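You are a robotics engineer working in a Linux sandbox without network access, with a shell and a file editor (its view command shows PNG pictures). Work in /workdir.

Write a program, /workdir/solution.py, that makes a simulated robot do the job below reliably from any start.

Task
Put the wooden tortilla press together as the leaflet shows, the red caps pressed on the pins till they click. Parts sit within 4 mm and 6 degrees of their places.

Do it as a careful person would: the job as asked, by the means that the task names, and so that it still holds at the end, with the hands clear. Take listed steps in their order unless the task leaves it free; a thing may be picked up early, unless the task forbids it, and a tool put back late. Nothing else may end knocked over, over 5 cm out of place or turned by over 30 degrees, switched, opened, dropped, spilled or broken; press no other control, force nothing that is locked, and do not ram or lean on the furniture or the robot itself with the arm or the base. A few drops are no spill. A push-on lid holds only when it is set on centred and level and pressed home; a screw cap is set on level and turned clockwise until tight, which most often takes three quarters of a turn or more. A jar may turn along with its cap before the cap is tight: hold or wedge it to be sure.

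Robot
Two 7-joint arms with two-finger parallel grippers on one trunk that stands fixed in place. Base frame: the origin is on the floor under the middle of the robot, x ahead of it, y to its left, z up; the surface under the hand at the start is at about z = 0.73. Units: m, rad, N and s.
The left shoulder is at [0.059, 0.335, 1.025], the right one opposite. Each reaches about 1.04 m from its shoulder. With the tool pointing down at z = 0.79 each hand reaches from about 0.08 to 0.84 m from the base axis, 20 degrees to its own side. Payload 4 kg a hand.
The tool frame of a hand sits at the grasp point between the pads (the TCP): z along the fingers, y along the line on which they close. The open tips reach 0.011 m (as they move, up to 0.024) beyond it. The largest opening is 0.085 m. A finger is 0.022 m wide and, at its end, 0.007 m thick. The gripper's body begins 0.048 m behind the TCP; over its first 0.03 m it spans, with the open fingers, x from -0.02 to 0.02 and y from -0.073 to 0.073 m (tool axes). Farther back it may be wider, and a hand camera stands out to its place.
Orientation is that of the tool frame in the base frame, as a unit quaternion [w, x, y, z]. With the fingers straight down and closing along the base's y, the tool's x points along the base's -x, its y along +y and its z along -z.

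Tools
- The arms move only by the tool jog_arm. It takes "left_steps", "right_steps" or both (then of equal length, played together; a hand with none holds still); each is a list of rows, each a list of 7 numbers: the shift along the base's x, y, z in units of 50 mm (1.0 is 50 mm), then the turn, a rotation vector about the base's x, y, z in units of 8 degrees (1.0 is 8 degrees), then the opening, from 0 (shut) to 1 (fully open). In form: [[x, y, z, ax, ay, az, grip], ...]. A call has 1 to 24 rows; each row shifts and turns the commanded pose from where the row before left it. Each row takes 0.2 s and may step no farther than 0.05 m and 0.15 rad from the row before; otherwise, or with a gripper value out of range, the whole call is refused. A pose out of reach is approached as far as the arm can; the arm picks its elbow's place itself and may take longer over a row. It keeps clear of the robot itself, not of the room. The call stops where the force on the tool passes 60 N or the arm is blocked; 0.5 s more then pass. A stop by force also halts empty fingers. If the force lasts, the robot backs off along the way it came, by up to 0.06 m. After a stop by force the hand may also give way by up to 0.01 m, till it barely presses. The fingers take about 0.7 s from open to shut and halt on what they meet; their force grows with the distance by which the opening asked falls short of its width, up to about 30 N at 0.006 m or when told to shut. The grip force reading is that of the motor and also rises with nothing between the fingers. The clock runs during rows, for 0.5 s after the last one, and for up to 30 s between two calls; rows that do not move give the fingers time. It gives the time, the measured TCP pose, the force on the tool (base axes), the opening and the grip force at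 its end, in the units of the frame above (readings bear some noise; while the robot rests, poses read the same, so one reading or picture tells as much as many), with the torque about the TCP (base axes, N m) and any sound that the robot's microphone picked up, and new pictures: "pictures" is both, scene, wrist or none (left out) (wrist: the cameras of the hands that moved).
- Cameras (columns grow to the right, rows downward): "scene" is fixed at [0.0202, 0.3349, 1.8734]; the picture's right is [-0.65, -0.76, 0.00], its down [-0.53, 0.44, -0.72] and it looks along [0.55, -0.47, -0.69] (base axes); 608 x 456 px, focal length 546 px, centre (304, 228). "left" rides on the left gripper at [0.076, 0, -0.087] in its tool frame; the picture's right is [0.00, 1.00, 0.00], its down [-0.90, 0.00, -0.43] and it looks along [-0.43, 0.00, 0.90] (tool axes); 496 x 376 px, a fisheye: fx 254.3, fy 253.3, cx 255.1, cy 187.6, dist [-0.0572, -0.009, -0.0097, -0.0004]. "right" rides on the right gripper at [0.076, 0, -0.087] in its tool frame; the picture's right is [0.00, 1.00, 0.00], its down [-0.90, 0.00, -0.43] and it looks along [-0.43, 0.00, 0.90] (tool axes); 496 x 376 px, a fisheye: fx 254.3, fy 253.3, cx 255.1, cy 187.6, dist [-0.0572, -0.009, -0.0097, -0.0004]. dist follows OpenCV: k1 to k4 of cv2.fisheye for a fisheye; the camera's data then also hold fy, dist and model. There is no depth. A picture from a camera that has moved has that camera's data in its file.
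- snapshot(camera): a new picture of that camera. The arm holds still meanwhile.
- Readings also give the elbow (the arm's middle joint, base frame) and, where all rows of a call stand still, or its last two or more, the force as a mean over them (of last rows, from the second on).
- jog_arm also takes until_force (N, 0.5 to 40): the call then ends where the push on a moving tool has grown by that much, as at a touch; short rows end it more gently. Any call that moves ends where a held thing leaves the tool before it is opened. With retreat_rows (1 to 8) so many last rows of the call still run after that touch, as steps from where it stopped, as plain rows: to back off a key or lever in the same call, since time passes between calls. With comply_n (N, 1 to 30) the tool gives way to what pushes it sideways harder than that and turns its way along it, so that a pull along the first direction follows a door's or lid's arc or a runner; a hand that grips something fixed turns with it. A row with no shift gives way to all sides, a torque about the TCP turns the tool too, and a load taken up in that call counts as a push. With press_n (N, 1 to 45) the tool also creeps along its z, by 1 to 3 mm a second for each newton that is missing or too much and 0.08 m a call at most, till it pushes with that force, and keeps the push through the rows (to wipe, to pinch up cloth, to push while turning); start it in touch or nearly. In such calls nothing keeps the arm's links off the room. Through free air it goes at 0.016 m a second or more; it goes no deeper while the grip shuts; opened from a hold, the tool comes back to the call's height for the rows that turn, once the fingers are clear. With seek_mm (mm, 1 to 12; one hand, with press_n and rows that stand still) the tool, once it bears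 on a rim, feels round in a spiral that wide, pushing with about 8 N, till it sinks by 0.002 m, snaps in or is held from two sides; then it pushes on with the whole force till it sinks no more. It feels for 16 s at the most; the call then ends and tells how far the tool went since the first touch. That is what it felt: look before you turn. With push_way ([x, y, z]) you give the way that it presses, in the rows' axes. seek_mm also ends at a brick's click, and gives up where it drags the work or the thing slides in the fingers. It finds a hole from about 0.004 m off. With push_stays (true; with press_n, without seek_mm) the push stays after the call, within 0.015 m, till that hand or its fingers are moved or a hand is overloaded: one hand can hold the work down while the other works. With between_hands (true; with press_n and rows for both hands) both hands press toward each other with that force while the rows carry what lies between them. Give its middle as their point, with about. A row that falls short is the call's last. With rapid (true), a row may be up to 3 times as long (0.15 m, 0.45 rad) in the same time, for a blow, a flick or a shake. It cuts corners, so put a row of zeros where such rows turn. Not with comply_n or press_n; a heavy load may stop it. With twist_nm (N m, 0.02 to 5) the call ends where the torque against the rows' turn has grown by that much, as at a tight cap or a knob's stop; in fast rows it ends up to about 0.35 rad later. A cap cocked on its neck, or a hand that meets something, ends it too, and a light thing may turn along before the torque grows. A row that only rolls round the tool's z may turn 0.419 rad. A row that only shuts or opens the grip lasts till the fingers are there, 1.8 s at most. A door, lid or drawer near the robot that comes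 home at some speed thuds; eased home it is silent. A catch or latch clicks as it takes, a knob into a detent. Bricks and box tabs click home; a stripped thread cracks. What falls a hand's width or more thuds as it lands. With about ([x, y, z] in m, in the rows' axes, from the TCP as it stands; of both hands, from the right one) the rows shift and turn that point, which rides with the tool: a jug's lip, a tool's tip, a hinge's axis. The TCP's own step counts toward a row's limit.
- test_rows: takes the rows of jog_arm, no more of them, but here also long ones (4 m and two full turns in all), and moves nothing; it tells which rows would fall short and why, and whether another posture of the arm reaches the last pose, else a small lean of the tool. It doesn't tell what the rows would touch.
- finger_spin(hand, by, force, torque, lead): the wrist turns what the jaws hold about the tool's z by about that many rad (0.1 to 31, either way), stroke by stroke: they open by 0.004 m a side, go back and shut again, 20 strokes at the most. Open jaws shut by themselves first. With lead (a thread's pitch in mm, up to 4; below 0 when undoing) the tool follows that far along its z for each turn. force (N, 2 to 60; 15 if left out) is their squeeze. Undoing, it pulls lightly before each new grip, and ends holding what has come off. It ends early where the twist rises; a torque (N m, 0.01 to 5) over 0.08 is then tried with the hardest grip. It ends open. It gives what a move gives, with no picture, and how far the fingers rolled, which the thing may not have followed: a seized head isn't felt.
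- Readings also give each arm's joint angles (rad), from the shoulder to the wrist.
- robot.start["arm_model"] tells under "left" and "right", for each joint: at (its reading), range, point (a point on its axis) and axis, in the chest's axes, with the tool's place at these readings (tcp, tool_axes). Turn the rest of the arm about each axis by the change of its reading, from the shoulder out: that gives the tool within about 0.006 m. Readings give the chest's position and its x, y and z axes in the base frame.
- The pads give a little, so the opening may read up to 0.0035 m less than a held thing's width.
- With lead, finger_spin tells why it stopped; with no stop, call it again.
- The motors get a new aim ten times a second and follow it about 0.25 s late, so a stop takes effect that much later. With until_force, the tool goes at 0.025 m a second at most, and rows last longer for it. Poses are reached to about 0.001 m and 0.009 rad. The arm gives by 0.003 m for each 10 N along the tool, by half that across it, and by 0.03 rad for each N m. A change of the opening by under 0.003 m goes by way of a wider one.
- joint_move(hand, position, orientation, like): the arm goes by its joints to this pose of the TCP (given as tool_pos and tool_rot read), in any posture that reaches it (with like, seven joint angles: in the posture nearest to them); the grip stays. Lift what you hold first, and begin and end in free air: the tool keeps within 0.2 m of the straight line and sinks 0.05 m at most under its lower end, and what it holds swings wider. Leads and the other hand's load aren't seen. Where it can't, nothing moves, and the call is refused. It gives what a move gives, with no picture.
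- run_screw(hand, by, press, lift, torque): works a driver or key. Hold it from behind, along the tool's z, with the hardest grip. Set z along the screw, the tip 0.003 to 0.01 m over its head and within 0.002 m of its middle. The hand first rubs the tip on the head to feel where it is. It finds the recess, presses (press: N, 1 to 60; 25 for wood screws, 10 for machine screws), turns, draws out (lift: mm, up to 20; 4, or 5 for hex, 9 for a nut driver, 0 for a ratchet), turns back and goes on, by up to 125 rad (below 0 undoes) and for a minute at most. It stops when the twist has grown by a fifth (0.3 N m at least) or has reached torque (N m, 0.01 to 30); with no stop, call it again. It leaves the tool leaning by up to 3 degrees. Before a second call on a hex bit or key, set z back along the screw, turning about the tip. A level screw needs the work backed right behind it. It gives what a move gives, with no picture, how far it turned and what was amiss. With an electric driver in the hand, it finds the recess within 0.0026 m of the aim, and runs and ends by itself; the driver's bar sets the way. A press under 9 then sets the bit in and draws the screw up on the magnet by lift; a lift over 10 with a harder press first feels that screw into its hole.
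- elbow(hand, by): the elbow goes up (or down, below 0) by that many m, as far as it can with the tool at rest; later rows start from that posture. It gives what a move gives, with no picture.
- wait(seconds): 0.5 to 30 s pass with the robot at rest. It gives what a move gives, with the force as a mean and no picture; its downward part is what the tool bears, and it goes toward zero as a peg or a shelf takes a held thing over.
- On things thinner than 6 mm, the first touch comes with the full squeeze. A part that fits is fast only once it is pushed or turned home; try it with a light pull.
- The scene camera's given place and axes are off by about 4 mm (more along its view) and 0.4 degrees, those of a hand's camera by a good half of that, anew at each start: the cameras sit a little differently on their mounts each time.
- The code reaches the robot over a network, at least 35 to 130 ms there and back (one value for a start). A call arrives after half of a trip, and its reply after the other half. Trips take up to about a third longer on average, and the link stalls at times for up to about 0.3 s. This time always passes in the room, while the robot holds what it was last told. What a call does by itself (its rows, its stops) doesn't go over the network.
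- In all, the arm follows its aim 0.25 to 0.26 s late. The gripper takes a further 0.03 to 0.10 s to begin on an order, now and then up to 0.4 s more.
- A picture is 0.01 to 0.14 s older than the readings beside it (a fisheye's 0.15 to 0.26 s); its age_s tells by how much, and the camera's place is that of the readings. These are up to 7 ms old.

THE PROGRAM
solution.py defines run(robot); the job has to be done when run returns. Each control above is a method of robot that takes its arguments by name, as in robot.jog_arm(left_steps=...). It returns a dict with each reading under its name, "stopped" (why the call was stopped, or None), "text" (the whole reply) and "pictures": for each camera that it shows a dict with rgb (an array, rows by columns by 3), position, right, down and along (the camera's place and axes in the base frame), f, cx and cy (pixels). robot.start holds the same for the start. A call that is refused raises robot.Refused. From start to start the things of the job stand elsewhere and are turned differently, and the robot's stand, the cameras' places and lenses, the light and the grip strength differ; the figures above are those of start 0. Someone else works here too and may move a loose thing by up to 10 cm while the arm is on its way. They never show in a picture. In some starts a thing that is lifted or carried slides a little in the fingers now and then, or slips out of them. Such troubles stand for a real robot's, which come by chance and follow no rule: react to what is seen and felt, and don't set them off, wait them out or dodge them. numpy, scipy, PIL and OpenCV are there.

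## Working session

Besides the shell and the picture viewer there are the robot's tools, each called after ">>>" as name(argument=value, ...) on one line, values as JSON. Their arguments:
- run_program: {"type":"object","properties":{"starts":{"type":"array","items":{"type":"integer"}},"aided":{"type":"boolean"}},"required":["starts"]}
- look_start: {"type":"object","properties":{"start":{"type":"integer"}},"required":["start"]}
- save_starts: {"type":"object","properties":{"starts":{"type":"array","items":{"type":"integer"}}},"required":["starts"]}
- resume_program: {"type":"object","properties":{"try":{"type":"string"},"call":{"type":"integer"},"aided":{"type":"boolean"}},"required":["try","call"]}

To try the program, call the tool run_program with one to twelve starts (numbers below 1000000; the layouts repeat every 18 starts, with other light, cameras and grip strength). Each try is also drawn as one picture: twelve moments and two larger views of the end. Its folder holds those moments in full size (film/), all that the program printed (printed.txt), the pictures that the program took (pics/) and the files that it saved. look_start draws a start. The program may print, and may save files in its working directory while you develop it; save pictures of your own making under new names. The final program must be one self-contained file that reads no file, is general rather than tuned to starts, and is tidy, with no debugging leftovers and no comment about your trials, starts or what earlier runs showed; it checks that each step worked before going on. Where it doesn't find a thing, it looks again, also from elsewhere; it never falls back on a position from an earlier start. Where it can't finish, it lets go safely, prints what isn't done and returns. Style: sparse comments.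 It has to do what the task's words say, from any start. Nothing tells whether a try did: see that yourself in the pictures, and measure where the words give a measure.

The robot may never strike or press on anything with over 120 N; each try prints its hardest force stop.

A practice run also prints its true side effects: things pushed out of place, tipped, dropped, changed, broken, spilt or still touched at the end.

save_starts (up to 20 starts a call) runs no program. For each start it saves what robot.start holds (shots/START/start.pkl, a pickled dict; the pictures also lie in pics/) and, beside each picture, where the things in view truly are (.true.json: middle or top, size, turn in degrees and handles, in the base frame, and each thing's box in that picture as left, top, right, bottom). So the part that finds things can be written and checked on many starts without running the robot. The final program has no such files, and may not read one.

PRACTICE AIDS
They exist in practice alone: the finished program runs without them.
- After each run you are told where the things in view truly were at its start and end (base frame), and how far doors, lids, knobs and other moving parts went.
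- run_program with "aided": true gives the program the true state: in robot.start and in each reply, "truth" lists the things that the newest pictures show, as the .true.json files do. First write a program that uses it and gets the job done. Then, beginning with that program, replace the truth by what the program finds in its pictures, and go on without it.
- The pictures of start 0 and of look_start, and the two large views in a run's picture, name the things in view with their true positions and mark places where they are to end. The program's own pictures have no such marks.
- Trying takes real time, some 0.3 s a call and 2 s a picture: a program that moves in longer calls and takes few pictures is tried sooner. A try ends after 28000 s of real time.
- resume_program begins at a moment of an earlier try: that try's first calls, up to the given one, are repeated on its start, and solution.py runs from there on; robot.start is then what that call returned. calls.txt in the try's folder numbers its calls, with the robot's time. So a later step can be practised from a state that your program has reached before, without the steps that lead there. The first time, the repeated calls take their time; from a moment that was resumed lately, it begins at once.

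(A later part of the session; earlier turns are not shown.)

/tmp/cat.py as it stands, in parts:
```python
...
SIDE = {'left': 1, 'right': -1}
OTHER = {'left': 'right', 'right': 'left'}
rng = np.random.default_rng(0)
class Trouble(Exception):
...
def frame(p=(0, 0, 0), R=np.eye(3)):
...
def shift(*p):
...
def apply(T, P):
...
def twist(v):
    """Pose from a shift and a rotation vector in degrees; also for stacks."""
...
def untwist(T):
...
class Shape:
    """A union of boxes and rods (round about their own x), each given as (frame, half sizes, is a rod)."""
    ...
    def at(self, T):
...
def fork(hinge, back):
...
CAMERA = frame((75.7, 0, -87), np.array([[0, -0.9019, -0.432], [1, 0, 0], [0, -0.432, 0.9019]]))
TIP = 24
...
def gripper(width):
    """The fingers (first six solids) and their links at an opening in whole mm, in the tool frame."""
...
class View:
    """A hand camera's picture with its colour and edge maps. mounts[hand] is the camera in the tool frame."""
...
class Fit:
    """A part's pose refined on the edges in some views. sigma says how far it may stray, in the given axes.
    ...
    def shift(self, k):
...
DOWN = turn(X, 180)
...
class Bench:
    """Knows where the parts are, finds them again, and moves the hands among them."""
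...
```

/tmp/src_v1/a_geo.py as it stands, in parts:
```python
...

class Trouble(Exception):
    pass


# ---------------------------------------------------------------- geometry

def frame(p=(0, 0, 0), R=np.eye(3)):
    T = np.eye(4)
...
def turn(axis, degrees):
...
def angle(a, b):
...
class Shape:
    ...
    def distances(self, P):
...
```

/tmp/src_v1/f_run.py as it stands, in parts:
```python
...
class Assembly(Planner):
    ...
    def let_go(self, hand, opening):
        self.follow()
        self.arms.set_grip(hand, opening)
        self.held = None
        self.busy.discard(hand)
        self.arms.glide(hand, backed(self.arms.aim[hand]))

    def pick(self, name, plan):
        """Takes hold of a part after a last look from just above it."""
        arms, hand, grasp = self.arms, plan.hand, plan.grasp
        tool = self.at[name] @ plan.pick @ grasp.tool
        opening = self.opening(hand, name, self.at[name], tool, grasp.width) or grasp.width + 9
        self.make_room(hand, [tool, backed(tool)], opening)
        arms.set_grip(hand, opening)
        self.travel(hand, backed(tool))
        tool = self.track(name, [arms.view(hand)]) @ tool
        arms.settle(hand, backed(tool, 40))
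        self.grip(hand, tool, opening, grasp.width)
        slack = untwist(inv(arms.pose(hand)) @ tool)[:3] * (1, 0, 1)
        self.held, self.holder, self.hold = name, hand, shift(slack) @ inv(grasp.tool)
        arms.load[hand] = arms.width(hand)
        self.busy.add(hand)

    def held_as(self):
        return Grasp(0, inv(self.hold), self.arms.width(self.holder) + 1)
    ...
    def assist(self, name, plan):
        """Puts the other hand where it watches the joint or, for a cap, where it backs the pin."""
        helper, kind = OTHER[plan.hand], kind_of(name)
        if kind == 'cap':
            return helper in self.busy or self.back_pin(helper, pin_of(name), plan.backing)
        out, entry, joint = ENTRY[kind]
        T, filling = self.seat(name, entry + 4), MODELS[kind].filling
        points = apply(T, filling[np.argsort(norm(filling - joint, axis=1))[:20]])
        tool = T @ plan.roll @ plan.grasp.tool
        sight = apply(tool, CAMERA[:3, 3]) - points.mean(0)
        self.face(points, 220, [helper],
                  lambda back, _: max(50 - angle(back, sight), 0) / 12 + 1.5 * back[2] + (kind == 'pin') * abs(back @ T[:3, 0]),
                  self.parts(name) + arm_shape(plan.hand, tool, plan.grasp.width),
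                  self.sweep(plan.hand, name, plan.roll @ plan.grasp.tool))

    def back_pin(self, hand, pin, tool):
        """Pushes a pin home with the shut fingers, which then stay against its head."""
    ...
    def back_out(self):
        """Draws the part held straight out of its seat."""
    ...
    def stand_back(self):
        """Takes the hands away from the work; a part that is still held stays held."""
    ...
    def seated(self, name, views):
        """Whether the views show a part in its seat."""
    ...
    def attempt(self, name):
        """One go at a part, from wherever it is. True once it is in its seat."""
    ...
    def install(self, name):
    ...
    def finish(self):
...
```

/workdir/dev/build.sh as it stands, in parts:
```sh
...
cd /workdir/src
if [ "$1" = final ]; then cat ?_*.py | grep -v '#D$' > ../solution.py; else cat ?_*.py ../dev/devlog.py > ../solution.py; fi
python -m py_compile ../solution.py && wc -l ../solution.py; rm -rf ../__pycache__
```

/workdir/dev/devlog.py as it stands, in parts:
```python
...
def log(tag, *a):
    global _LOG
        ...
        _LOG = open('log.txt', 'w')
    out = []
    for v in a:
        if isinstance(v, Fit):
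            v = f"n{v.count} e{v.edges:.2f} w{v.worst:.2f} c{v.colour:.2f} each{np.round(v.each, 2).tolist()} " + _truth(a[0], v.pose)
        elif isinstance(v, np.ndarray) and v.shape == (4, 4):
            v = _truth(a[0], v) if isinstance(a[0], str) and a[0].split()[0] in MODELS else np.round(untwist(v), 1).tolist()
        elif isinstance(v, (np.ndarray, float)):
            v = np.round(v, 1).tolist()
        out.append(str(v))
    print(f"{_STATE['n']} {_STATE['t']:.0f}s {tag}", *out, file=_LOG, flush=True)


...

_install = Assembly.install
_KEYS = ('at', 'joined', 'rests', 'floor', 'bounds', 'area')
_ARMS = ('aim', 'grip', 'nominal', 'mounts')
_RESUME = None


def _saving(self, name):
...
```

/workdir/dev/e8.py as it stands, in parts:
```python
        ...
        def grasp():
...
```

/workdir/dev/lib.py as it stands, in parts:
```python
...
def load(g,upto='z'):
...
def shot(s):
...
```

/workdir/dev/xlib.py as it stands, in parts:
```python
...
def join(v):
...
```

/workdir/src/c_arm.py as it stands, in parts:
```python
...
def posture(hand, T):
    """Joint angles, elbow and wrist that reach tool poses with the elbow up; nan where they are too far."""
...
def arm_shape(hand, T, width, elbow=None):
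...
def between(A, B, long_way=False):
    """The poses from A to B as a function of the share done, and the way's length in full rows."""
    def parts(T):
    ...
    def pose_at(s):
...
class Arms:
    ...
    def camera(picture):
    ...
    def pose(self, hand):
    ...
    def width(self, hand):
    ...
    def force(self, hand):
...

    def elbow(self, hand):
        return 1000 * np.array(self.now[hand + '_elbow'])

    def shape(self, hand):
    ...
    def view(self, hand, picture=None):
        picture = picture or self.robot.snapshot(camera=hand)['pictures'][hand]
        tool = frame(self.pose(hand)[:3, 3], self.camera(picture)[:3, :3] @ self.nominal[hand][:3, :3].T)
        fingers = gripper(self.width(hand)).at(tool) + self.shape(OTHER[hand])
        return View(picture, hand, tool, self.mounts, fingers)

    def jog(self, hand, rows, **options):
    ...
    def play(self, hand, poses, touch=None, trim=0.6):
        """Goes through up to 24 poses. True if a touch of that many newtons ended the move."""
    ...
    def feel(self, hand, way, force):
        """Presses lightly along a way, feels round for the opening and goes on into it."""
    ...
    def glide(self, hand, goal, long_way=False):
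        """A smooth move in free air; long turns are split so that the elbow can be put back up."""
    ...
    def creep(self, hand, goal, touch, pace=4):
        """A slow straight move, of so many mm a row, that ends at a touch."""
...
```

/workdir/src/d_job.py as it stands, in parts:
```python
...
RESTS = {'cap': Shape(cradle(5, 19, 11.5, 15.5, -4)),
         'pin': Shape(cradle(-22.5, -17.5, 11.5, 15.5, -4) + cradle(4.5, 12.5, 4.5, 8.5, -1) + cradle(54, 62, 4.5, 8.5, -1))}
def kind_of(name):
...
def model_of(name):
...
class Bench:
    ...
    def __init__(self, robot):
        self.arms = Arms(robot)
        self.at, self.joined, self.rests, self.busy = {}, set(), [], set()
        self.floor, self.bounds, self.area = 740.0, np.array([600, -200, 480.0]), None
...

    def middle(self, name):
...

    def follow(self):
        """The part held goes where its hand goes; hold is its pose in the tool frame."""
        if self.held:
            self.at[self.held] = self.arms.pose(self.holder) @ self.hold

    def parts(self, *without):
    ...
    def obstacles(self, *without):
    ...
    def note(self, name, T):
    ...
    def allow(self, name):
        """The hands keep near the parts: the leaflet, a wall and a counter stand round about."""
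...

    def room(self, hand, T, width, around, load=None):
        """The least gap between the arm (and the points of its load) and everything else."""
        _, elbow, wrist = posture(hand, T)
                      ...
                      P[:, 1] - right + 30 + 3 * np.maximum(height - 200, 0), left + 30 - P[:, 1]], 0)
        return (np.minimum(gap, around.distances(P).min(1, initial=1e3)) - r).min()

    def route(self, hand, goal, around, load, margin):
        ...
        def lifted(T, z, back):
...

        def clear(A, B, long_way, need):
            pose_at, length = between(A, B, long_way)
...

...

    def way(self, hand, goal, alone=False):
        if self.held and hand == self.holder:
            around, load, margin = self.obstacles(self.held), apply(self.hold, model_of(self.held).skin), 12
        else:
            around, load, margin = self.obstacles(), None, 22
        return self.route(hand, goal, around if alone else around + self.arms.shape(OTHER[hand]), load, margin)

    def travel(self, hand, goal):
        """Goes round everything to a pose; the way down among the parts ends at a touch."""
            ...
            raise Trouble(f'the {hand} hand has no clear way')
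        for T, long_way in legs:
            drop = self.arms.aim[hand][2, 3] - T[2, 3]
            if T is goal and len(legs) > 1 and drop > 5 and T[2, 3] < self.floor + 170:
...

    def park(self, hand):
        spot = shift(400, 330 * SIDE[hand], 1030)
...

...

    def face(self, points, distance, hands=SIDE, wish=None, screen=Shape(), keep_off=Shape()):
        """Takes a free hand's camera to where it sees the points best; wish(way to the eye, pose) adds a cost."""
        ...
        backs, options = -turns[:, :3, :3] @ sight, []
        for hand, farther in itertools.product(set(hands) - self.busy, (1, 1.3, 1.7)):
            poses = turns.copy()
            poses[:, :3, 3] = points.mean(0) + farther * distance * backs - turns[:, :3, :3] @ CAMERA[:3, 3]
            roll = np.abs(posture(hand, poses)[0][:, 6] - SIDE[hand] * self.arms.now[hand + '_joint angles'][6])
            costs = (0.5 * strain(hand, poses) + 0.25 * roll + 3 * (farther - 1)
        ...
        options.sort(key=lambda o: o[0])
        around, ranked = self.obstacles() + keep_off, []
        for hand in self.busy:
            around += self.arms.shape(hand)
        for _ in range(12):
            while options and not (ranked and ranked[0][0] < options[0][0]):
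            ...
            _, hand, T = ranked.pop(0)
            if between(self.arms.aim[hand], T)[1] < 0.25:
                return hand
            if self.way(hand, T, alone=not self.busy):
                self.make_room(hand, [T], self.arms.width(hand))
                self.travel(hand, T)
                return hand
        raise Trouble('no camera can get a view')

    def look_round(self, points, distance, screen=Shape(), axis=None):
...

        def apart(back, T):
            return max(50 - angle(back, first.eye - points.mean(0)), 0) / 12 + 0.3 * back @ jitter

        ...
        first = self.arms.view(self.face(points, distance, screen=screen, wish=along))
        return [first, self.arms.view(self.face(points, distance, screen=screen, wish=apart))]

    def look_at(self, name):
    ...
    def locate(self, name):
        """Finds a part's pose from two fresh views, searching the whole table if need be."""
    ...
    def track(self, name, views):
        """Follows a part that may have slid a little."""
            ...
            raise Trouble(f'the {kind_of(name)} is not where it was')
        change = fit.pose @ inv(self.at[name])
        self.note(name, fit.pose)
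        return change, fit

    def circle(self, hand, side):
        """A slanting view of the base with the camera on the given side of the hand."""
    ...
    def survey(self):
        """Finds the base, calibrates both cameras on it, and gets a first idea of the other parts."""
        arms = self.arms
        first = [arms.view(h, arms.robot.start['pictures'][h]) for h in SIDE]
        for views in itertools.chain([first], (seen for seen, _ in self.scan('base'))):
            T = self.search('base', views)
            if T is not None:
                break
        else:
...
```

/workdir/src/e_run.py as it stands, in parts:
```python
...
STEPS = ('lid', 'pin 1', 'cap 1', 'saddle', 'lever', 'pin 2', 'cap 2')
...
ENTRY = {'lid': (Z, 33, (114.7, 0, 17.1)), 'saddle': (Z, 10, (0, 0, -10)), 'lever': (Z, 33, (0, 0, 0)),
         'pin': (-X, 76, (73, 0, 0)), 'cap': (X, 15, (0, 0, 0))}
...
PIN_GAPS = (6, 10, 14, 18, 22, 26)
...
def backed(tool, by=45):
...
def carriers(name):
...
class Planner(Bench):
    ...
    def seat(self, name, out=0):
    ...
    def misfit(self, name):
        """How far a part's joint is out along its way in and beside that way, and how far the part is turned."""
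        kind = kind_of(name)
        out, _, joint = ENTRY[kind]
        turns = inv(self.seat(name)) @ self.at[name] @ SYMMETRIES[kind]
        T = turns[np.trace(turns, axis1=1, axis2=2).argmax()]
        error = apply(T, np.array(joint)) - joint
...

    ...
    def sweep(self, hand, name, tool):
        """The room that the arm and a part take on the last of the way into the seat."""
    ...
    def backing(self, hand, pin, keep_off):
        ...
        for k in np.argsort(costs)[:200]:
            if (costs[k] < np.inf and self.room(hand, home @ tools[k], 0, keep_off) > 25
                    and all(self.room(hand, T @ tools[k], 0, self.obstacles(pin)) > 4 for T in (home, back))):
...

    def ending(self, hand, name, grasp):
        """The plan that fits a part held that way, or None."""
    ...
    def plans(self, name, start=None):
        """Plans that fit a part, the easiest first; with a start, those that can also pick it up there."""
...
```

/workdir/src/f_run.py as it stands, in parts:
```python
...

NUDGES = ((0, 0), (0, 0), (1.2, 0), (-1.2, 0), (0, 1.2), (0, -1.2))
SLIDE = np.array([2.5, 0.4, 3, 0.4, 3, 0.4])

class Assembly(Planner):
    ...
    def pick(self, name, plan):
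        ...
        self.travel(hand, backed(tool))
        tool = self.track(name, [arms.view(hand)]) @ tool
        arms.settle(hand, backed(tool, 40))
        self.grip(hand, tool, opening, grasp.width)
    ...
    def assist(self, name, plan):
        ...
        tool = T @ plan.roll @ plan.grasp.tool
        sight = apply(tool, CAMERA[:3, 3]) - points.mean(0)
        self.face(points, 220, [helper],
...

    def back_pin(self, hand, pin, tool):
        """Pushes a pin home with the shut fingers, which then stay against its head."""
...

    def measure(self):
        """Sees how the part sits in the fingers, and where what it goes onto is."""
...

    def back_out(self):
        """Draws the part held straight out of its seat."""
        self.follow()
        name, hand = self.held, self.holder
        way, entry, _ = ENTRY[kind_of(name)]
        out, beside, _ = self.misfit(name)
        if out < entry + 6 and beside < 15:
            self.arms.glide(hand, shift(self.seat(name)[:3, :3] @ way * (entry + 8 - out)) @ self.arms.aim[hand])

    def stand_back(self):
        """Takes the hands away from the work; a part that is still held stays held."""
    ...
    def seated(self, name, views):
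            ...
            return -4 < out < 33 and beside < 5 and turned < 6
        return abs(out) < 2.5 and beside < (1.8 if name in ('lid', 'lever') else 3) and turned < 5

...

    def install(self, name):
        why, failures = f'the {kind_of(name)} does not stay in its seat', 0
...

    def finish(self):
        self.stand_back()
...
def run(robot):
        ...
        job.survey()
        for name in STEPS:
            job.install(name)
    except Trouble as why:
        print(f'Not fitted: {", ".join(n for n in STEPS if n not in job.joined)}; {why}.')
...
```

```bash
cd /workdir; python - <<'EOF'
def sub(f,a,b):
    s=open(f).read(); assert s.count(a)==1,(f,a,s.count(a)); open(f,'w').write(s.replace(a,b))
C='src/c_arm.py'; D='src/d_job.py'; E='src/e_run.py'; F='src/f_run.py'
sub(C,'''        tool = frame(self.pose(hand)[:3, 3], self.camera(picture)[:3, :3] @ self.nominal[hand][:3, :3].T)
        fingers = gripper(self.width(hand)).at(tool) + self.shape(OTHER[hand])
        return View(picture, hand, tool, self.mounts, fingers)
''','''        fingers = gripper(self.width(hand)).at(self.pose(hand)) + self.shape(OTHER[hand])
        return View(picture, hand, self.pose(hand), self.mounts, fingers)
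''')
sub(D,'''        change = fit.pose @ inv(self.at[name])
        self.note(name, fit.pose)
        return change, fit
''','''        self.note(name, fit.pose)
        return fit
''')
sub(E,'''        out, _, joint = ENTRY[kind]
        turns''','''        out, _, joint = ENTRY[kind]
        self.follow()
        turns''')
s=open(F).read()
s=s.replace("NUDGES = ((0, 0), (0, 0), (1.2, 0), (-1.2, 0), (0, 1.2), (0, -1.2))\nSLIDE = np.array([2.5, 0.4, 3, 0.4, 3, 0.4])",
 "SLIDES = np.array([(0.8, 0.3, 0.8, 0.3, 1.2, 0.3), (2.5, 0.4, 3, 0.4, 3, 0.4), (8, 0.4, 8, 0.4, 12, 0.4)])")
s=s.replace("        tool = self.track(name, [arms.view(hand)]) @ tool\n","        before = self.at[name]\n        tool = self.track(name, [arms.view(hand)]).pose @ inv(before) @ tool\n")
a=s.index("        sight = apply(tool, CAMERA"); b=s.index("    def back_pin")
s=s[:a]+'''        self.face(points, 200, [helper], lambda back, _: 3 - 3 * abs(back @ tool[:3, 1]),
                  self.parts(name) + arm_shape(plan.hand, tool, plan.grasp.width),
                  self.sweep(plan.hand, name, plan.roll @ plan.grasp.tool))

'''+s[b:]
a=s.index("    def measure"); b=s.index("    def back_out")
s=s[:a]+'''    def measure(self, least=0):
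        """Sees where the seat is and how the part sits in the fingers; a slide of under `least` is ignored."""
        name, model = self.held, model_of(self.held)
        own, side = views = [self.arms.view(h) for h in (self.holder, OTHER[self.holder])]
        for carrier in carriers(name):
            fit = self.track(carrier, views)
        side.tool = inv(fit.shift(1)) @ side.tool
        best = None
        for sigma in SLIDES:
            fit = Fit(model, self.at[name], views, self.parts(name), sigma, own.tool @ shift(0, 0, TIP - 8))
            log('inhand', name, fit, fit.drift[:6])  #D
            if best is None or fit.edges > best.edges + 0.04:
                best = fit
            if best.edges > 0.6 and sigma[0] > 1:
                break
        if best.edges < 0.5:
            raise Trouble(f'the {kind_of(name)} cannot be made out in the fingers')
        if norm(best.drift[:6]) > least:
            self.hold = inv(own.tool) @ best.pose

    def insert(self, name, plan):
        """Lines the part up by sight, eases it in and lets go of it."""
        arms, hand, kind = self.arms, plan.hand, kind_of(name)
        entry = ENTRY[kind][1]

        def tool(out):
            return self.seat(name, out) @ plan.roll @ inv(self.hold)

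        self.travel(hand, tool(entry + 14))
        self.assist(name, plan)
        for _ in range(3):
            for _ in range(3):
                self.measure()
                _, beside, turned = self.misfit(name)
                arms.glide(hand, tool(entry + 6))
                if beside < 4 and turned < 3:
                    break
            stop = self.stop(hand, name, plan.roll @ inv(self.hold), plan.grasp.width)
            if stop is None:
                raise Trouble(f'the {kind} has slid too far in the fingers')
            arms.heard = ''
            caught = arms.creep(hand, tool(entry - 5), 3, pace=1)
            if self.press(name, caught) if kind == 'cap' else self.ease(name, stop[0], caught):
                if name in ('lid', 'lever'):
                    self.centre(name, tool)
                return self.let_go(hand, stop[1])
            self.back_out()
        raise Trouble(f'the {kind} does not go in')

    def inward(self, name):
        return -self.seat(name)[:3, :3] @ ENTRY[kind_of(name)][0]

    def advance(self, name, out):
        """The pose of the holding hand that brings the part straight along its way in to so far out."""
        return shift(self.inward(name) * (self.misfit(name)[0] - out)) @ self.arms.aim[self.holder]

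    def ease(self, name, gap, caught):
        """Moves a part in, feeling for the opening where it catches. True if it went far enough."""
        arms, hand, is_pin = self.arms, self.holder, kind_of(name) == 'pin'
        for _ in range(3):
            if caught:
                arms.feel(hand, self.inward(name), 3 if is_pin else 4)
                if self.misfit(name)[0] > ENTRY[kind_of(name)][1] - 4:
                    return False
            caught = arms.creep(hand, self.advance(name, gap if is_pin else -2), 4.5, pace=2)
            if self.misfit(name)[0] < gap + 4:
                return True
        return is_pin and self.misfit(name)[0] < PIN_GAPS[-1] + 2

    def centre(self, name, tool):
        """Brings the eye of the lid or the lever in line with the holes of its fork."""
        for _ in range(3):
            self.measure(least=2.5)
            _, beside, turned = self.misfit(name)
            if beside < 1.4 and turned < 1.5:
                return
            self.arms.glide(self.holder, tool(3.5))
            self.arms.creep(self.holder, tool(-2), 3, pace=1)

    def press(self, name, caught):
        """Presses a cap on, step by step. True once it has clicked."""
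        arms, hand = self.arms, self.holder
        rest = arms.force(hand)
        if caught or arms.creep(hand, self.advance(name, 4), 4, pace=1.5):
            arms.feel(hand, self.inward(name), 3)
        start, out = arms.aim[hand], self.misfit(name)[0]
        for depth in np.arange(1.5, out + 9, 1.5):
            if arms.clicked() or norm(arms.force(hand) - rest) > 22:
                break
            arms.play(hand, [shift(depth * self.inward(name)) @ start], trim=0)
            log('press', out - depth, arms.force(hand), arms.force(OTHER[hand]))  #D
        return arms.clicked()

'''+s[b:]
a=s.index("    def back_out"); b=s.index("    def stand_back")
s=s[:a]+'''    def back_out(self):
        """Draws the part held straight out of its seat."""
        entry = ENTRY[kind_of(self.held)][1]
        out, beside, _ = self.misfit(self.held)
        if out < entry + 6 and beside < 15:
            self.arms.glide(self.holder, self.advance(self.held, entry + 12))

'''+s[b:]
s=s.replace("beside < (1.8 if name in ('lid', 'lever') else 3) and","beside < 3 and")
s=s.replace("return abs(out) < 2.5 and","return abs(out) < 3 and")
s=s.replace('''        if self.held:
            plan = self.ending(self.holder, name, self.held_as())
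''','''        if self.held:
            plan = self.ending(self.holder, name, self.held_as()) if self.held == name else None
''')
a=s.index("    def install"); b=s.index("    def finish")
s=s[:a]+'''    def review(self, name, failures):
        """After a failure: finds the base again and, if it goes on, checks the part fitted before."""
        if self.held and failures % 2 == 0:
            self.lay_down()
        for carrier in carriers(name):
            self.locate(carrier)
        before = STEPS[STEPS.index(name) - 1]
        if failures > 1 and kind_of(before) != 'cap' and not self.seated(before, self.look_at(before)):
            self.joined.discard(before)

    def assemble(self):
        goes, failures, failed = dict.fromkeys(STEPS, 0), dict.fromkeys(STEPS, 0), False
        why = 'a part does not stay in its seat'
        while name := next((n for n in STEPS if n not in self.joined), None):
            log('STEP', name, self)  #D
            goes[name] += 1
            if goes[name] > 14:
                raise Trouble(why)
            try:
                if failed:
                    failed = False
                    self.review(name, failures[name])
                elif self.attempt(name):
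                    log('DONE', name, self.at[name])  #D
                    self.joined.add(name)
            except Trouble as trouble:
                log('TROUBLE', name, trouble)  #D
                why, failed = str(trouble), True
                failures[name] += 1
                self.stand_back()

'''+s[b:]
s=s.replace('''        for name in STEPS:
            job.install(name)
''','''        job.assemble()
''')
open(F,'w').write(s)
sub(C,'''    def elbow(self, hand):''','''    def clicked(self):
        return 'snap' in self.heard or 'click' in self.heard

    def elbow(self, hand):''')
s=open('dev/devlog.py').read()
a=s.index("_install = Assembly.install")
s=s[:a]+'''_KEYS = ('at', 'joined', 'rests', 'floor', 'bounds', 'area')
_ARMS = ('aim', 'grip', 'nominal', 'mounts')
_RESUME = None
_SAVED = set()
'''
s=s.replace('''    out = []
    for v in a:''','''    out = []
    if tag == 'STEP':
        name, job = a
        if name in _SAVED:
            return
        _SAVED.add(name)
        _pk.dump(({k: getattr(job, k) for k in _KEYS}, {k: getattr(job.arms, k) for k in _ARMS}, job.arms.now['time']), open(f"state_{name.replace(' ', '')}.pkl", 'wb'))
        a = (name,)
    for v in a:''')
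open('dev/devlog.py','w').write(s)
EOF
cat > dev/dry.py <<'EOF'
# kinematic dry run with perfect knowledge: finds routing and planning dead ends
exec(open('/workdir/dev/lib.py').read()); load(globals(),'f')
from types import SimpleNamespace as NS
LOG=[]
def log(tag,*a):
    if tag in('TROUBLE','relay'): LOG.append(f"{tag} {a[0]} {a[1] if tag=='TROUBLE' else ''}")
    if tag=='DONE': LOG.append(f"{a[0]}@{job.arms.now['time']:.0f}")
class Fake:
    class Refused(Exception): pass
    def __init__(s,st):
        s.start=st; s.now=dict(st); s.n=0; s.T={}; s.grip={}; s.worst=np.zeros(7)
        for h in SIDE:
            w,x,y,z=st[h+'_tool_rot']; s.T[h]=frame(1e3*np.array(st[h+'_tool_pos']),Rotation.from_quat([x,y,z,w]).as_matrix())
    def jog_arm(s,pictures=None,until_force=None,**kw):
        s.n+=1; t=0.7
        for h in SIDE:
            for r in kw.get(h+'_steps',[]):
                r=np.array(r); assert len(kw[h+'_steps'])<=24
                if norm(r[:3])>1 or np.radians(8*norm(r[3:6]))>.15: raise s.Refused(f'row {r}')
                s.T[h]=frame(s.T[h][:3,3]+50*r[:3],twist(np.r_[0,0,0,8*r[3:6]])[:3,:3]@s.T[h][:3,:3]); t+=max(.2,2*norm(r[:3])*bool(until_force))
                q,e,w=posture(h,s.T[h]); s.worst=np.fmax(s.worst,np.abs(q))
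                if np.isnan(q[0]): LOG.append('UNREACH')
                s.now[h+'_grip_width']=(r[6]*85 if r[6] else s.grip.get(h,0))/1e3
                if r[6]: s.grip[h]=0
                x,y,z,w=Rotation.from_matrix(s.T[h][:3,:3]).as_quat()
                s.now.update({h+'_tool_pos':s.T[h][:3,3]/1e3,h+'_tool_rot':[w,x,y,z],h+'_joint angles':q*SIDE[h],h+'_elbow':e/1e3})
        s.now=dict(s.now,time=s.now['time']+t,stopped=None,text='heard: snap'); return s.now
    def elbow(s,**k): return s.now
class Dry(Assembly):
    def fit(s,name,views,T=None,flat=False):
        s.follow(); return NS(pose=s.at[name],count=99,edges=1,worst=1,colour=1,each=[1],model=model_of(name))
    def measure(s,least=0): s.follow()
    def grip(s,hand,tool,opening,width): s.arms.robot.grip[hand]=width; super().grip(hand,tool,opening,width)
    def lay_down(s,spot=None):
        n=s.held; super().lay_down(spot); s.at[n]=shift(0,0,12)@s.at[n]
    def let_go(s,hand,opening):
        n=s.held; super().let_go(hand,opening)
        if 'pin' not in n and s.misfit(n)[1]<3: s.at[n]=s.seat(n)
def mouth_first(T,v): return T
Arms.view=lambda s,h,p=None: NS(eye=apply(s.pose(h),CAMERA[:3,3]),hand=h)
def setup(s,move=None):
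    st,tr=shot(s); A=Dry(Fake(st)); n={}
    for k,T in sorted(tr,key=lambda t:-t[1][0,3]):
        if k in RESTS: n[k]=n.get(k,0)+1; A.rests.append((k,T)); k=f'{k} {n[k]}'
        if k=='lever': T=shift(0,0,max(758-T[2,3],0))@T
        A.at[k]=T; A.allow(k)
    A.floor=742.
    M=np.array([A.middle(k) for k in A.at]); A.area=(np.median(M[:,0]),M[:,1].min(),M[:,1].max())
    return A
if __name__=='__main__':
  for s in map(int,sys.argv[1:]):
    job=setup(s); LOG.clear(); t0=time.time()
    for n in STEPS:
        if n not in job.at: LOG.append(n+' missing'); job.at[n]=job.seat(n)
    try:
        [job.circle(h,a) for h in SIDE for a in -SIDE[h]*np.array([160,80,0,-80])]; LOG.append(f"survey@{job.arms.now['time']:.0f}")
        job.assemble()
    except Trouble as e: LOG.append(f'GAVE UP {e}')
    job.finish()
    print(s,f'cpu {time.time()-t0:.0f} calls {job.arms.robot.n}',job.arms.robot.worst.round(2)[[1,3,5,6]],' | '.join(LOG)[:500],flush=True)
EOF
export OMP_NUM_THREADS=1 OPENBLAS_NUM_THREADS=1; (timeout 550 python dev/dry.py 0 1 2 3 4 5 6 7 8 > /tmp/a.txt 2>&1 &  timeout 550 python dev/dry.py 9 10 11 12 13 14 15 16 17 > /tmp/b.txt 2>&1; wait); cat /tmp/a.txt /tmp/b.txt
```

```text
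0 cpu 19 calls 119 [1.11 1.89 1.64 2.92] survey@50 | TROUBLE lid the fingers missed the part | TROUBLE lid the fingers missed the part | TROUBLE lid the fingers missed the part | TROUBLE lid the fingers missed the part | TROUBLE lid the fingers missed the part | TROUBLE lid the fingers missed the part | TROUBLE lid the fingers missed the part | GAVE UP the fingers missed the part
1 cpu 33 calls 124 [0.87 2.28 1.75 2.88] survey@44 | TROUBLE lid the fingers missed the part | TROUBLE lid the fingers missed the part | TROUBLE lid the fingers missed the part | TROUBLE lid the fingers missed the part | TROUBLE lid the fingers missed the part | TROUBLE lid the fingers missed the part | TROUBLE lid the fingers missed the part | GAVE UP the fingers missed the part
2 cpu 19 calls 122 [0.99 2.   1.78 2.74] survey@44 | TROUBLE lid the fingers missed the part | TROUBLE lid the fingers missed the part | TROUBLE lid the fingers missed the part | TROUBLE lid the fingers missed the part | TROUBLE lid the fingers missed the part | TROUBLE lid the fingers missed the part | TROUBLE lid the fingers missed the part | GAVE UP the fingers missed the part
3 cpu 19 calls 121 [1.26 1.8  1.5  2.89] survey@45 | TROUBLE lid the fingers missed the part | TROUBLE lid the fingers missed the part | TROUBLE lid the fingers missed the part | TROUBLE lid the fingers missed the part | TROUBLE lid the fingers missed the part | TROUBLE lid the fingers missed the part | TROUBLE lid the fingers missed the part | GAVE UP the fingers missed the part
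4 cpu 22 calls 136 [1.02 1.97 1.9  2.83] survey@85 | TROUBLE lid the fingers missed the part | TROUBLE lid the fingers missed the part | TROUBLE lid the fingers missed the part | TROUBLE lid the fingers missed the part | TROUBLE lid the fingers missed the part | TROUBLE lid the fingers missed the part | TROUBLE lid the fingers missed the part | GAVE UP the fingers missed the part
5 cpu 18 calls 121 [1.13 1.93 1.61 2.89] survey@44 | TROUBLE lid the fingers missed the part | TROUBLE lid the fingers missed the part | TROUBLE lid the fingers missed the part | TROUBLE lid the fingers missed the part | TROUBLE lid the fingers missed the part | TROUBLE lid the fingers missed the part | TROUBLE lid the fingers missed the part | GAVE UP the fingers missed the part
6 cpu 20 calls 119 [1.09 1.8  1.67 2.83] survey@45 | TROUBLE lid the fingers missed the part | TROUBLE lid the fingers missed the part | TROUBLE lid the fingers missed the part | TROUBLE lid the fingers missed the part | TROUBLE lid the fingers missed the part | TROUBLE lid the fingers missed the part | TROUBLE lid the fingers missed the part | GAVE UP the fingers missed the part
7 cpu 21 calls 121 [1.27 1.83 1.61 2.78] survey@45 | TROUBLE lid the fingers missed the part | TROUBLE lid the fingers missed the part | TROUBLE lid the fingers missed the part | TROUBLE lid the fingers missed the part | TROUBLE lid the fingers missed the part | TROUBLE lid the fingers missed the part | TROUBLE lid the fingers missed the part | GAVE UP the fingers missed the part
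8 cpu 25 calls 114 [1.14 1.8  1.57 2.83] survey@45 | relay lid  | TROUBLE lid the fingers missed the part | relay lid  | TROUBLE lid the fingers missed the part | relay lid  | TROUBLE lid the fingers missed the part | relay lid  | TROUBLE lid the fingers missed the part | relay lid  | TROUBLE lid the fingers missed the part | relay lid  | TROUBLE lid the fingers missed the part | relay lid  | TROUBLE lid the fingers missed the part | GAVE UP the fingers missed the part
9 cpu 23 calls 129 [1.25 2.04 1.59 2.96] survey@62 | TROUBLE lid the fingers missed the part | TROUBLE lid the fingers missed the part | TROUBLE lid the fingers missed the part | TROUBLE lid the fingers missed the part | TROUBLE lid the fingers missed the part | TROUBLE lid the fingers missed the part | TROUBLE lid the fingers missed the part | GAVE UP the fingers missed the part
10 cpu 4 calls 4 [0.54 1.8  1.36 2.68] GAVE UP no camera can get a view
11 cpu 4 calls 4 [0.29 1.8  1.35 2.66] GAVE UP no camera can get a view
12 cpu 17 calls 115 [0.99 2.22 1.61 2.89] survey@44 | TROUBLE lid the fingers missed the part | TROUBLE lid the fingers missed the part | TROUBLE lid the fingers missed the part | TROUBLE lid the fingers missed the part | TROUBLE lid the fingers missed the part | TROUBLE lid the fingers missed the part | TROUBLE lid the fingers missed the part | GAVE UP the fingers missed the part
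13 cpu 19 calls 114 [0.98 2.01 1.65 2.85] survey@44 | TROUBLE lid the fingers missed the part | TROUBLE lid the fingers missed the part | TROUBLE lid the fingers missed the part | TROUBLE lid the fingers missed the part | TROUBLE lid the fingers missed the part | TROUBLE lid the fingers missed the part | TROUBLE lid the fingers missed the part | GAVE UP the fingers missed the part
14 cpu 4 calls 1 [0.37 1.8  1.41 2.56] GAVE UP no camera can get a view
15 cpu 6 calls 1 [0.2  1.8  1.41 2.74] GAVE UP no camera can get a view
16 cpu 22 calls 126 [1.13 2.07 1.62 2.89] survey@45 | TROUBLE lid the fingers missed the part | TROUBLE lid the fingers missed the part | TROUBLE lid the fingers missed the part | TROUBLE lid the fingers missed the part | TROUBLE lid the fingers missed the part | TROUBLE lid the fingers missed the part | TROUBLE lid the fingers missed the part | GAVE UP the fingers missed the part
17 cpu 18 calls 115 [1.06 2.22 1.86 2.85] survey@44 | TROUBLE lid the fingers missed the part | TROUBLE lid the fingers missed the part | TROUBLE lid the fingers missed the part | TROUBLE lid the fingers missed the part | TROUBLE lid the fingers missed the part | TROUBLE lid the fingers missed the part | TROUBLE lid the fingers missed the part | GAVE UP the fingers missed the part
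```

```bash
cd /workdir; python - <<'EOF'
s=open('dev/dry.py').read()
s=s.replace("                if r[6]: s.grip[h]=0\n","")
s=s.replace("n=s.held; super().let_go(hand,opening)","n=s.held; s.arms.robot.grip[hand]=0; super().let_go(hand,opening)")
s=s.replace("    if tag in('TROUBLE','relay'): LOG","    if tag in('TROUBLE','relay') and len(LOG)<14: LOG")
open('dev/dry.py','w').write(s)
EOF
cat > /tmp/d.py <<'EOF'
__name__='x'; exec(open('/workdir/dev/dry.py').read())
for s in (10,11,14,15):
    job=setup(s)
    print(s,job.bounds.round(0),{h:(untwist(job.arms.pose(h)@DOWN).round(0).tolist(),posture(h,job.arms.pose(h))[0].round(2).tolist(),job.arms.now[h+'_joint angles']) for h in SIDE})
EOF
python /tmp/d.py
```

```text
10 [ 852. -333.  715.] {'left': ([439.0, 320.0, 1087.0, 0.0, 0.0, -180.0], [-0.03, 0.16, -0.0, 1.55, 0.0, 1.43, 3.12], [-0.88, 0.445, -1.365, 1.52, 0.435, 1.527, 2.658]), 'right': ([534.0, -102.0, 1010.0, -0.0, 0.0, -180.0], [0.45, 0.55, 0.0, 1.23, -0.0, 1.36, -2.69], [0.159, 0.604, -0.536, 1.22, 0.298, 1.395, 2.473])}
11 [ 913. -342.  733.] {'left': ([466.0, 279.0, 1051.0, -0.0, 0.0, -180.0], [-0.13, 0.25, -0.0, 1.55, 0.0, 1.34, 3.02], [-0.627, 0.463, -1.143, 1.529, 0.422, 1.422, 2.601]), 'right': ([440.0, -135.0, 1049.0, -0.0, 0.0, -180.0], [0.47, 0.29, 0.0, 1.51, 0.0, 1.35, -2.67], [0.014, 0.36, -0.654, 1.487, 0.22, 1.368, 2.459])}
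14 [ 806. -350.  640.] {'left': ([446.0, 311.0, 1091.0, 0.0, 0.0, -180.0], [-0.05, 0.18, 0.0, 1.52, 0.0, 1.45, 3.09], [-0.85, 0.567, -1.525, 1.489, 0.567, 1.614, 2.501]), 'right': ([453.0, -80.0, 1058.0, -0.0, 0.0, 180.0], [0.57, 0.38, 0.0, 1.35, -0.0, 1.41, -2.57], [0.325, 0.405, -0.377, 1.34, 0.15, 1.422, 2.445])}
15 [ 886. -383.  620.] {'left': ([458.0, 292.0, 1066.0, -0.0, 0.0, -180.0], [-0.09, 0.22, -0.0, 1.55, 0.0, 1.38, 3.05], [-0.75, 0.538, -1.374, 1.518, 0.527, 1.515, 2.519]), 'right': ([425.0, -176.0, 1078.0, 0.0, 0.0, -180.0], [0.4, 0.2, 0.0, 1.53, 0.0, 1.41, -2.74], [-0.276, 0.323, -0.925, 1.504, 0.258, 1.442, 2.484])}
```

```bash
cd /workdir; python - <<'EOF'
D='src/d_job.py'; s=open(D).read()
a=s.index("        def clear(A, B, long_way, need):"); b=s.index("    def way(self")
s=s[:a]+'''        def clear(legs, needs):
            ways = [between(A, B, long_way) for A, (B, long_way) in zip([start] + [T for T, _ in legs], legs)]
            paths = [np.array([pose_at(s) for s in np.linspace(0, 1, int(2 * length) + 4)]) for pose_at, length in ways]
            q = posture(hand, np.concatenate(paths))[0]
            rolls = np.abs(np.unwrap(np.r_[self.arms.roll(hand), q[:, 6]])[1:])
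            return (np.abs(np.diff(q[:, :6], axis=0)).max() < 1.5 and q[:, 5].max() < 2
                    and rolls[-1] < 3 and rolls.max() < max(3, rolls[0] + 0.05)
                    and all(self.room(hand, T, width, around, load) >= need
                            for path, need in zip(paths, needs) for T in rng.permutation(path[1:-1])))

        if clear([(goal, False)], [min(ends) if between(start, goal)[1] < 1 else margin]):
            return [(goal, False)]
        low = min(start[2, 3], goal[2, 3])
        for back, rise, long_way in itertools.product((0, 130, 260), (0, 20, 40, 65, 95, 130, 180, 250), (False, True)):
            legs = [(lifted(start, low + rise, back), False), (lifted(goal, low + rise, back), long_way), (goal, False)]
            if clear(legs, (ends[0], margin, ends[1])):
                return legs
        return None

'''+s[b:]
s=s.replace("SIDE[hand] * self.arms.now[hand + '_joint angles'][6])","self.arms.roll(hand))")
open(D,'w').write(s)
C='src/c_arm.py'; s=open(C).read()
s=s.replace('''    def elbow(self, hand):''','''    def roll(self, hand):
        return SIDE[hand] * self.now[hand + '_joint angles'][6]

    def elbow(self, hand):''')
open(C,'w').write(s)
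EOF
export OMP_NUM_THREADS=1 OPENBLAS_NUM_THREADS=1; (timeout 570 python dev/dry.py 0 1 2 3 4 5 6 7 8 > /tmp/a.txt 2>&1 &  timeout 570 python dev/dry.py 9 10 11 12 13 14 15 16 17 > /tmp/b.txt 2>&1; wait); cat /tmp/a.txt /tmp/b.txt
```

```text
0 cpu 35 calls 169 [1.26 2.41 1.64 2.92] survey@50 | lid@99 | pin 1@156 | cap 1@206 | saddle@261 | lever@316 | pin 2@385 | cap 2@450
1 cpu 54 calls 200 [1.19 2.32 1.78 2.88] survey@44 | lid@118 | pin 1@187 | cap 1@262 | saddle@338 | lever@424 | pin 2@504 | cap 2@577
2 cpu 40 calls 176 [1.14 2.01 1.78 2.74] survey@44 | lid@96 | pin 1@171 | cap 1@237 | saddle@309 | lever@367 | pin 2@425 | cap 2@478
3 cpu 41 calls 179 [1.31 2.02 1.54 2.89] survey@45 | lid@103 | pin 1@186 | cap 1@252 | saddle@316 | lever@383 | pin 2@451 | cap 2@501
4 cpu 86 calls 194 [1.29 2.29 1.9  2.97] survey@85 | lid@148 | pin 1@205 | cap 1@266 | saddle@338 | lever@404 | TROUBLE pin 2 no camera can get a view | TROUBLE pin 2 no camera can get a view | TROUBLE pin 2 no camera can get a view | TROUBLE pin 2 no camera can get a view | TROUBLE pin 2 no camera can get a view | TROUBLE pin 2 no camera can get a view | TROUBLE pin 2 no camera can get a view | GAVE UP no camera can get a view
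5 cpu 82 calls 186 [1.25 2.14 1.76 2.89] survey@44 | lid@101 | pin 1@174 | cap 1@250 | saddle@314 | lever@382 | TROUBLE pin 2 no camera can get a view | TROUBLE pin 2 no camera can get a view | TROUBLE pin 2 no camera can get a view | TROUBLE pin 2 no camera can get a view | TROUBLE pin 2 no camera can get a view | TROUBLE pin 2 no camera can get a view | TROUBLE pin 2 no camera can get a view | GAVE UP no camera can get a view
6 cpu 45 calls 182 [1.29 2.17 1.81 2.83] survey@45 | lid@105 | pin 1@192 | cap 1@243 | saddle@308 | lever@377 | pin 2@448 | cap 2@517
7 cpu 55 calls 195 [1.31 2.05 1.64 2.78] survey@45 | lid@110 | relay pin 1  | pin 1@252 | cap 1@322 | saddle@376 | lever@445 | pin 2@507 | cap 2@559
8 cpu 39 calls 186 [1.26 2.24 1.58 2.84] survey@45 | relay lid  | lid@147 | pin 1@203 | cap 1@249 | saddle@299 | lever@361 | pin 2@438 | cap 2@506
9 cpu 31 calls 173 [1.29 2.21 1.59 2.96] survey@62 | lid@117 | pin 1@170 | cap 1@221 | saddle@288 | lever@338 | pin 2@409 | cap 2@477
10 cpu 43 calls 183 [1.21 1.85 1.87 3.09] survey@44 | lid@100 | pin 1@184 | TROUBLE cap 1 the left hand has no clear way | cap 1@277 | saddle@324 | lever@375 | pin 2@444 | cap 2@510
11 cpu 43 calls 187 [1.26 2.06 1.87 3.  ] survey@44 | lid@104 | pin 1@177 | cap 1@236 | saddle@297 | lever@350 | pin 2@425 | TROUBLE cap 2 the left hand has no clear way | cap 2@525
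12 cpu 53 calls 173 [1.23 2.28 1.66 2.89] survey@44 | lid@107 | pin 1@166 | cap 1@218 | saddle@271 | lever@331 | pin 2@418 | cap 2@476
13 cpu 45 calls 172 [1.27 2.24 1.79 2.85] survey@44 | lid@94 | pin 1@156 | cap 1@207 | saddle@287 | lever@347 | pin 2@413 | cap 2@475
14 cpu 97 calls 179 [1.12 2.37 1.89 3.07] survey@57 | lid@111 | pin 1@186 | TROUBLE cap 1 the left hand has no clear way | TROUBLE cap 1 the left hand has no clear way | TROUBLE cap 1 the left hand has no clear way | TROUBLE cap 1 the left hand has no clear way | TROUBLE cap 1 the left hand has no clear way | TROUBLE cap 1 the left hand has no clear way | TROUBLE cap 1 the left hand has no clear way | GAVE UP the left hand has no clear way
15 cpu 41 calls 185 [1.26 2.28 1.79 3.03] survey@44 | lid@111 | pin 1@204 | cap 1@266 | saddle@328 | lever@384 | pin 2@467 | cap 2@521
16 cpu 49 calls 177 [1.3  2.26 1.85 2.89] survey@45 | lid@99 | pin 1@161 | cap 1@207 | saddle@265 | lever@340 | pin 2@437 | cap 2@494
17 cpu 43 calls 188 [1.2  2.28 1.85 2.85] survey@44 | lid@91 | pin 1@176 | cap 1@245 | saddle@315 | lever@385 | pin 2@462 | cap 2@533
```

```bash
cd /workdir; cat > dev/dry2.py <<'EOF'
__name__='x'; exec(open('/workdir/dev/dry.py').read())
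import traceback
_log=log
def u(T): return untwist(T@DOWN).round(0).tolist()
FAIL=[]
_route=Bench.route
def route(s,hand,goal,around,load,margin):
    r=_route(s,hand,goal,around,load,margin)
    if r is None:
        st=s.arms.aim[hand]; w=s.arms.width(hand)
        FAIL.append(f"noway {hand} from {u(st)} q{posture(hand,st)[0].round(1).tolist()} room {s.room(hand,st,w,around,load):.0f} to {u(goal)} q{posture(hand,goal)[0].round(1).tolist()} room {s.room(hand,goal,w,around,load):.0f} free {_route(s,hand,goal,Shape(),load,margin) is not None}")
    return r
Bench.route=route
def log(tag,*a):
    if tag=='DONE': FAIL.clear()
    if tag=='TROUBLE':
        print(a, job.busy, job.bounds.round(0), 'base',untwist(job.at['base']).round(0)[[0,1,5]],[f.name for f in traceback.extract_tb(a[1].__traceback__)]); print(*FAIL[-2:],sep='\n'); raise KeyboardInterrupt
for s in map(int,sys.argv[1:]):
    job=setup(s); print('==',s)
    try:
        [job.circle(h,a) for h in SIDE for a in -SIDE[h]*np.array([160,80,0,-80])]; job.assemble()
    except KeyboardInterrupt: pass
EOF
export OMP_NUM_THREADS=1 OPENBLAS_NUM_THREADS=1; (python dev/dry2.py 4 14 11 > /tmp/a.txt 2>&1 & python dev/dry2.py 5 10 > /tmp/b.txt 2>&1; wait); cat /tmp/a.txt /tmp/b.txt
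```

```text
== 4
('pin 2', Trouble('no camera can get a view')) set() [ 843. -410.  657.] base [543. 120.   0.] ['assemble', 'attempt', 'assist', 'face']

== 14
('cap 1', Trouble('the left hand has no clear way')) {'right'} [ 806. -350.  640.] base [ 549.  125. -171.] ['assemble', 'attempt', 'pick', 'travel']
noway left from [542.0, 130.0, 880.0, -60.0, -16.0, -110.0] q[-0.0, 1.1, -0.0, 0.9, -0.6, 1.8, 2.1] room 40 to [400.0, 330.0, 1030.0, -0.0, 0.0, -120.0] q[0.0, 0.1, 0.0, 1.8, 0.0, 1.2, 2.1] room 118 free True
noway left from [400.0, 330.0, 1030.0, -0.0, 0.0, -120.0] q[-0.0, 0.1, -0.0, 1.8, 0.0, 1.2, 2.1] room 235 to [570.0, -104.0, 829.0, -0.0, 0.0, -90.0] q[-0.7, 1.1, -0.0, 0.8, -0.0, 1.3, 0.9] room -61 free True
== 11
('cap 2', Trouble('the left hand has no clear way')) set() [ 913. -342.  733.] base [718. 168.  -1.] ['assemble', 'attempt', 'locate', 'confirm', 'look_at', 'look_round', 'face', 'travel']
noway left from [566.0, -106.0, 853.0, 40.0, 0.0, -87.0] q[-1.0, 1.1, -0.0, 0.8, 0.6, 1.4, 0.4] room -15 to [584.0, -77.0, 859.0, -0.0, 0.0, -30.0] q[-0.7, 1.0, 0.0, 0.8, -0.0, 1.3, -0.1] room 65 free True
noway left from [566.0, -106.0, 853.0, 40.0, 0.0, -87.0] q[-1.0, 1.1, -0.0, 0.8, 0.6, 1.4, 0.4] room -15 to [584.0, -77.0, 859.0, -0.0, 0.0, -30.0] q[-0.7, 1.0, 0.0, 0.8, -0.0, 1.3, -0.1] room 65 free True
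== 5
('pin 2', Trouble('no camera can get a view')) set() [ 859. -436.  608.] base [664.  73.   1.] ['assemble', 'attempt', 'assist', 'face']

== 10
('cap 1', Trouble('the left hand has no clear way')) set() [ 852. -333.  715.] base [657. 178.  -2.] ['assemble', 'attempt', 'locate', 'confirm', 'look_at', 'look_round', 'face', 'travel']
noway left from [574.0, -100.0, 857.0, 42.0, 11.0, -115.0] q[-1.0, 1.1, 0.0, 0.8, 0.6, 1.4, 1.0] room -6 to [589.0, -27.0, 847.0, -16.0, -9.0, -59.0] q[-0.5, 0.9, 0.0, 1.2, -0.4, 0.9, 0.8] room 56 free True
noway left from [574.0, -100.0, 857.0, 42.0, 11.0, -115.0] q[-1.0, 1.1, 0.0, 0.8, 0.6, 1.4, 1.0] room -6 to [589.0, -27.0, 847.0, -16.0, -9.0, -59.0] q[-0.5, 0.9, 0.0, 1.2, -0.4, 0.9, 0.8] room 56 free True
```

```bash
cd /workdir; python - <<'EOF'
def sub(f,a,b):
    s=open(f).read(); assert s.count(a)==1,(f,a,s.count(a)); open(f,'w').write(s.replace(a,b))
A='src/a_geo.py'; D='src/d_job.py'; E='src/e_run.py'; F='src/f_run.py'
sub(A,'''class Trouble(Exception):
    pass
''','''class Trouble(Exception):
    pass


class NoWay(Trouble):
    pass
''')
sub(D,"self.at, self.joined, self.rests, self.busy = {}, set(), [], set()","self.at, self.joined, self.rests = {}, set(), []")
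sub(D,'''    def follow(self):''','''    def free(self, hand):
        return not (self.held and hand == self.holder)

    def follow(self):''')
sub(D,'''    def room(self, hand, T, width, around, load=None):
        """The least gap between the arm (and the points of its load) and everything else."""''','''    def room(self, hand, T, width, around, load=None, walls=True):
        """The least gap between the arm (and the points of its load) and what is around it."""''')
sub(D,"return (np.minimum(gap, around.distances(P).min(1, initial=1e3)) - r).min()","return (np.minimum(gap if walls else 1e3, around.distances(P).min(1, initial=1e3)) - r).min()")
s=open(D).read(); a=s.index("    def way(self"); b=s.index("        for T, long_way in legs:\n            drop")
s=s[:a]+'''    def apart(self, hand, T, width):
        return self.room(hand, T, width, self.arms.shape(OTHER[hand]), walls=False)

    def way(self, hand, goal, alone=False):
        if self.free(hand):
            around, load, margin = self.obstacles(), None, 22
        else:
            around, load, margin = self.obstacles(self.held), apply(self.hold, model_of(self.held).skin), 12
        if alone:
            return self.route(hand, goal, around, load, margin)
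        if self.apart(hand, goal, self.arms.width(hand)) > 15:
            return self.route(hand, goal, around + self.arms.shape(OTHER[hand]), load, margin)
        return None

    def travel(self, hand, goal, first=True):
        """Goes round everything to a pose; the way down among the parts ends at a touch."""
        legs = self.way(hand, goal)
        if legs is None and first and self.free(OTHER[hand]) and self.way(hand, goal, alone=True):
            self.park(OTHER[hand], first=False)
            legs = self.way(hand, goal)
        if legs is None:
            raise NoWay(f'the {hand} hand has no clear way')
'''+s[b:]
a=s.index("    def park(self"); b=s.index("    def face(self")
s=s[:a]+'''    def park(self, hand, first=True):
        options = [shift(300, 350 * SIDE[hand], 1070) @ turn(Z, a) @ DOWN for a in range(-120, 121, 30)]
        self.travel(hand, min(options, key=lambda T: angle(T[:3, 0], self.arms.aim[hand][:3, 0])), first)

    def make_room(self, hand, poses, width):
        if min(self.apart(hand, T, width) for T in poses) < 20:
            self.park(OTHER[hand])

'''+s[b:]
s=s.replace("itertools.product(set(hands) - self.busy, (1, 1.3, 1.7))","itertools.product(filter(self.free, hands), (1, 1.3, 1.7))")
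s=s.replace('''        around, ranked = self.obstacles() + keep_off, []
        for hand in self.busy:
            around += self.arms.shape(hand)
''','''        around, ranked = self.obstacles() + keep_off + (self.arms.shape(self.holder) if self.held else Shape()), []
''')
s=s.replace('''            if between(self.arms.aim[hand], T)[1] < 0.25:
                return hand
            if self.way(hand, T, alone=not self.busy):
                self.make_room(hand, [T], self.arms.width(hand))
                self.travel(hand, T)
                return hand
''','''            with suppress(NoWay):
                if between(self.arms.aim[hand], T)[1] > 0.25:
                    self.travel(hand, T)
                return hand
''')
s=s.replace("        def apart(back, T):","        def aside(back, T):").replace("wish=apart","wish=aside")
open(D,'w').write(s)
sub(F,"        self.busy.discard(hand)\n        self.arms.glide(hand, backed(self.arms.aim[hand]))","        self.arms.glide(hand, backed(self.arms.aim[hand]))")
sub(F,"        arms.load[hand] = arms.width(hand)\n        self.busy.add(hand)\n","        arms.load[hand] = arms.width(hand)\n")
sub(F,"return helper in self.busy or self.back_pin(","return self.back_pin(")
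sub(F,'''        arms = self.arms
        out = max(self.misfit(pin)[0], 0) + 10
        self.make_room(hand, [self.seat(pin, out) @ tool], 0)
''','''        arms = self.arms
        if norm((arms.pose(hand) - self.seat(pin) @ tool)[:3, 3]) < 8:
            return
        out = max(self.misfit(pin)[0], 0) + 10
        self.make_room(hand, [self.seat(pin, out) @ tool], 0)
''')
sub(F,"        self.busy.add(hand)\n        for _ in range(3):\n            if not arms.creep(hand, self.seat(pin, 0.5)","        for _ in range(3):\n            if not arms.creep(hand, self.seat(pin, 0.5)")
sub(F,'''                if self.held and hand == self.holder:
                    self.back_out()
                    continue
                self.busy.discard(hand)
''','''                if not self.free(hand):
                    self.back_out()
                    continue
''')
sub(E,"self.room(hand, home @ tools[k], 0, keep_off) > 25","self.room(hand, home @ tools[k], 0, keep_off, walls=False) > 25")
sub('dev/dry2.py',"job.busy, ","job.held, ")
EOF
grep -n busy src/*.py
cat > /tmp/d.py <<'EOF'
__name__='x'; exec(open('/workdir/dev/dry.py').read())
for s in (4,5):
    job=setup(s)
    for n in STEPS[:5]: job.at[n]=job.seat(n); job.joined.add(n)
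    p=job.plans('pin 2',job.at['pin 2'])[0]; T=job.seat('pin 2',80)@p.roll@p.grasp.tool
    print(p.hand,p.cost,untwist(T@DOWN).round(0),[a.round(2) for a in posture(p.hand,T)])
    sw=job.sweep(p.hand,'pin 2',p.roll@p.grasp.tool); print(np.isnan(sw.frames).any())
    for h in SIDE: print(h,job.room(h,shift(300,350*SIDE[h],1070)@DOWN,85,sw))
EOF
python /tmp/d.py
```

```text
right 0.042458810779491415 [429. 234. 847.  -4.   4. -90.] [array([0.96, 1.12, 0.  , 0.61, 0.07, 1.46, 2.52]), array([ 277.86,  -19.49, 1207.19]), array([ 455.93,  234.3 , 1155.58])]
False
left 45.0529452189225
right 31.060828799299372
right 0.01234567901234528 [546. 185. 847.   4.  -4. -89.] [array([ 0.84,  1.12,  0.  ,  0.61, -0.07,  1.35,  2.41]), array([ 312.67,  -46.68, 1206.55]), array([ 519.09,  184.79, 1155.58])]
False
left 120.14737231466299
right 33.66705002769672
```

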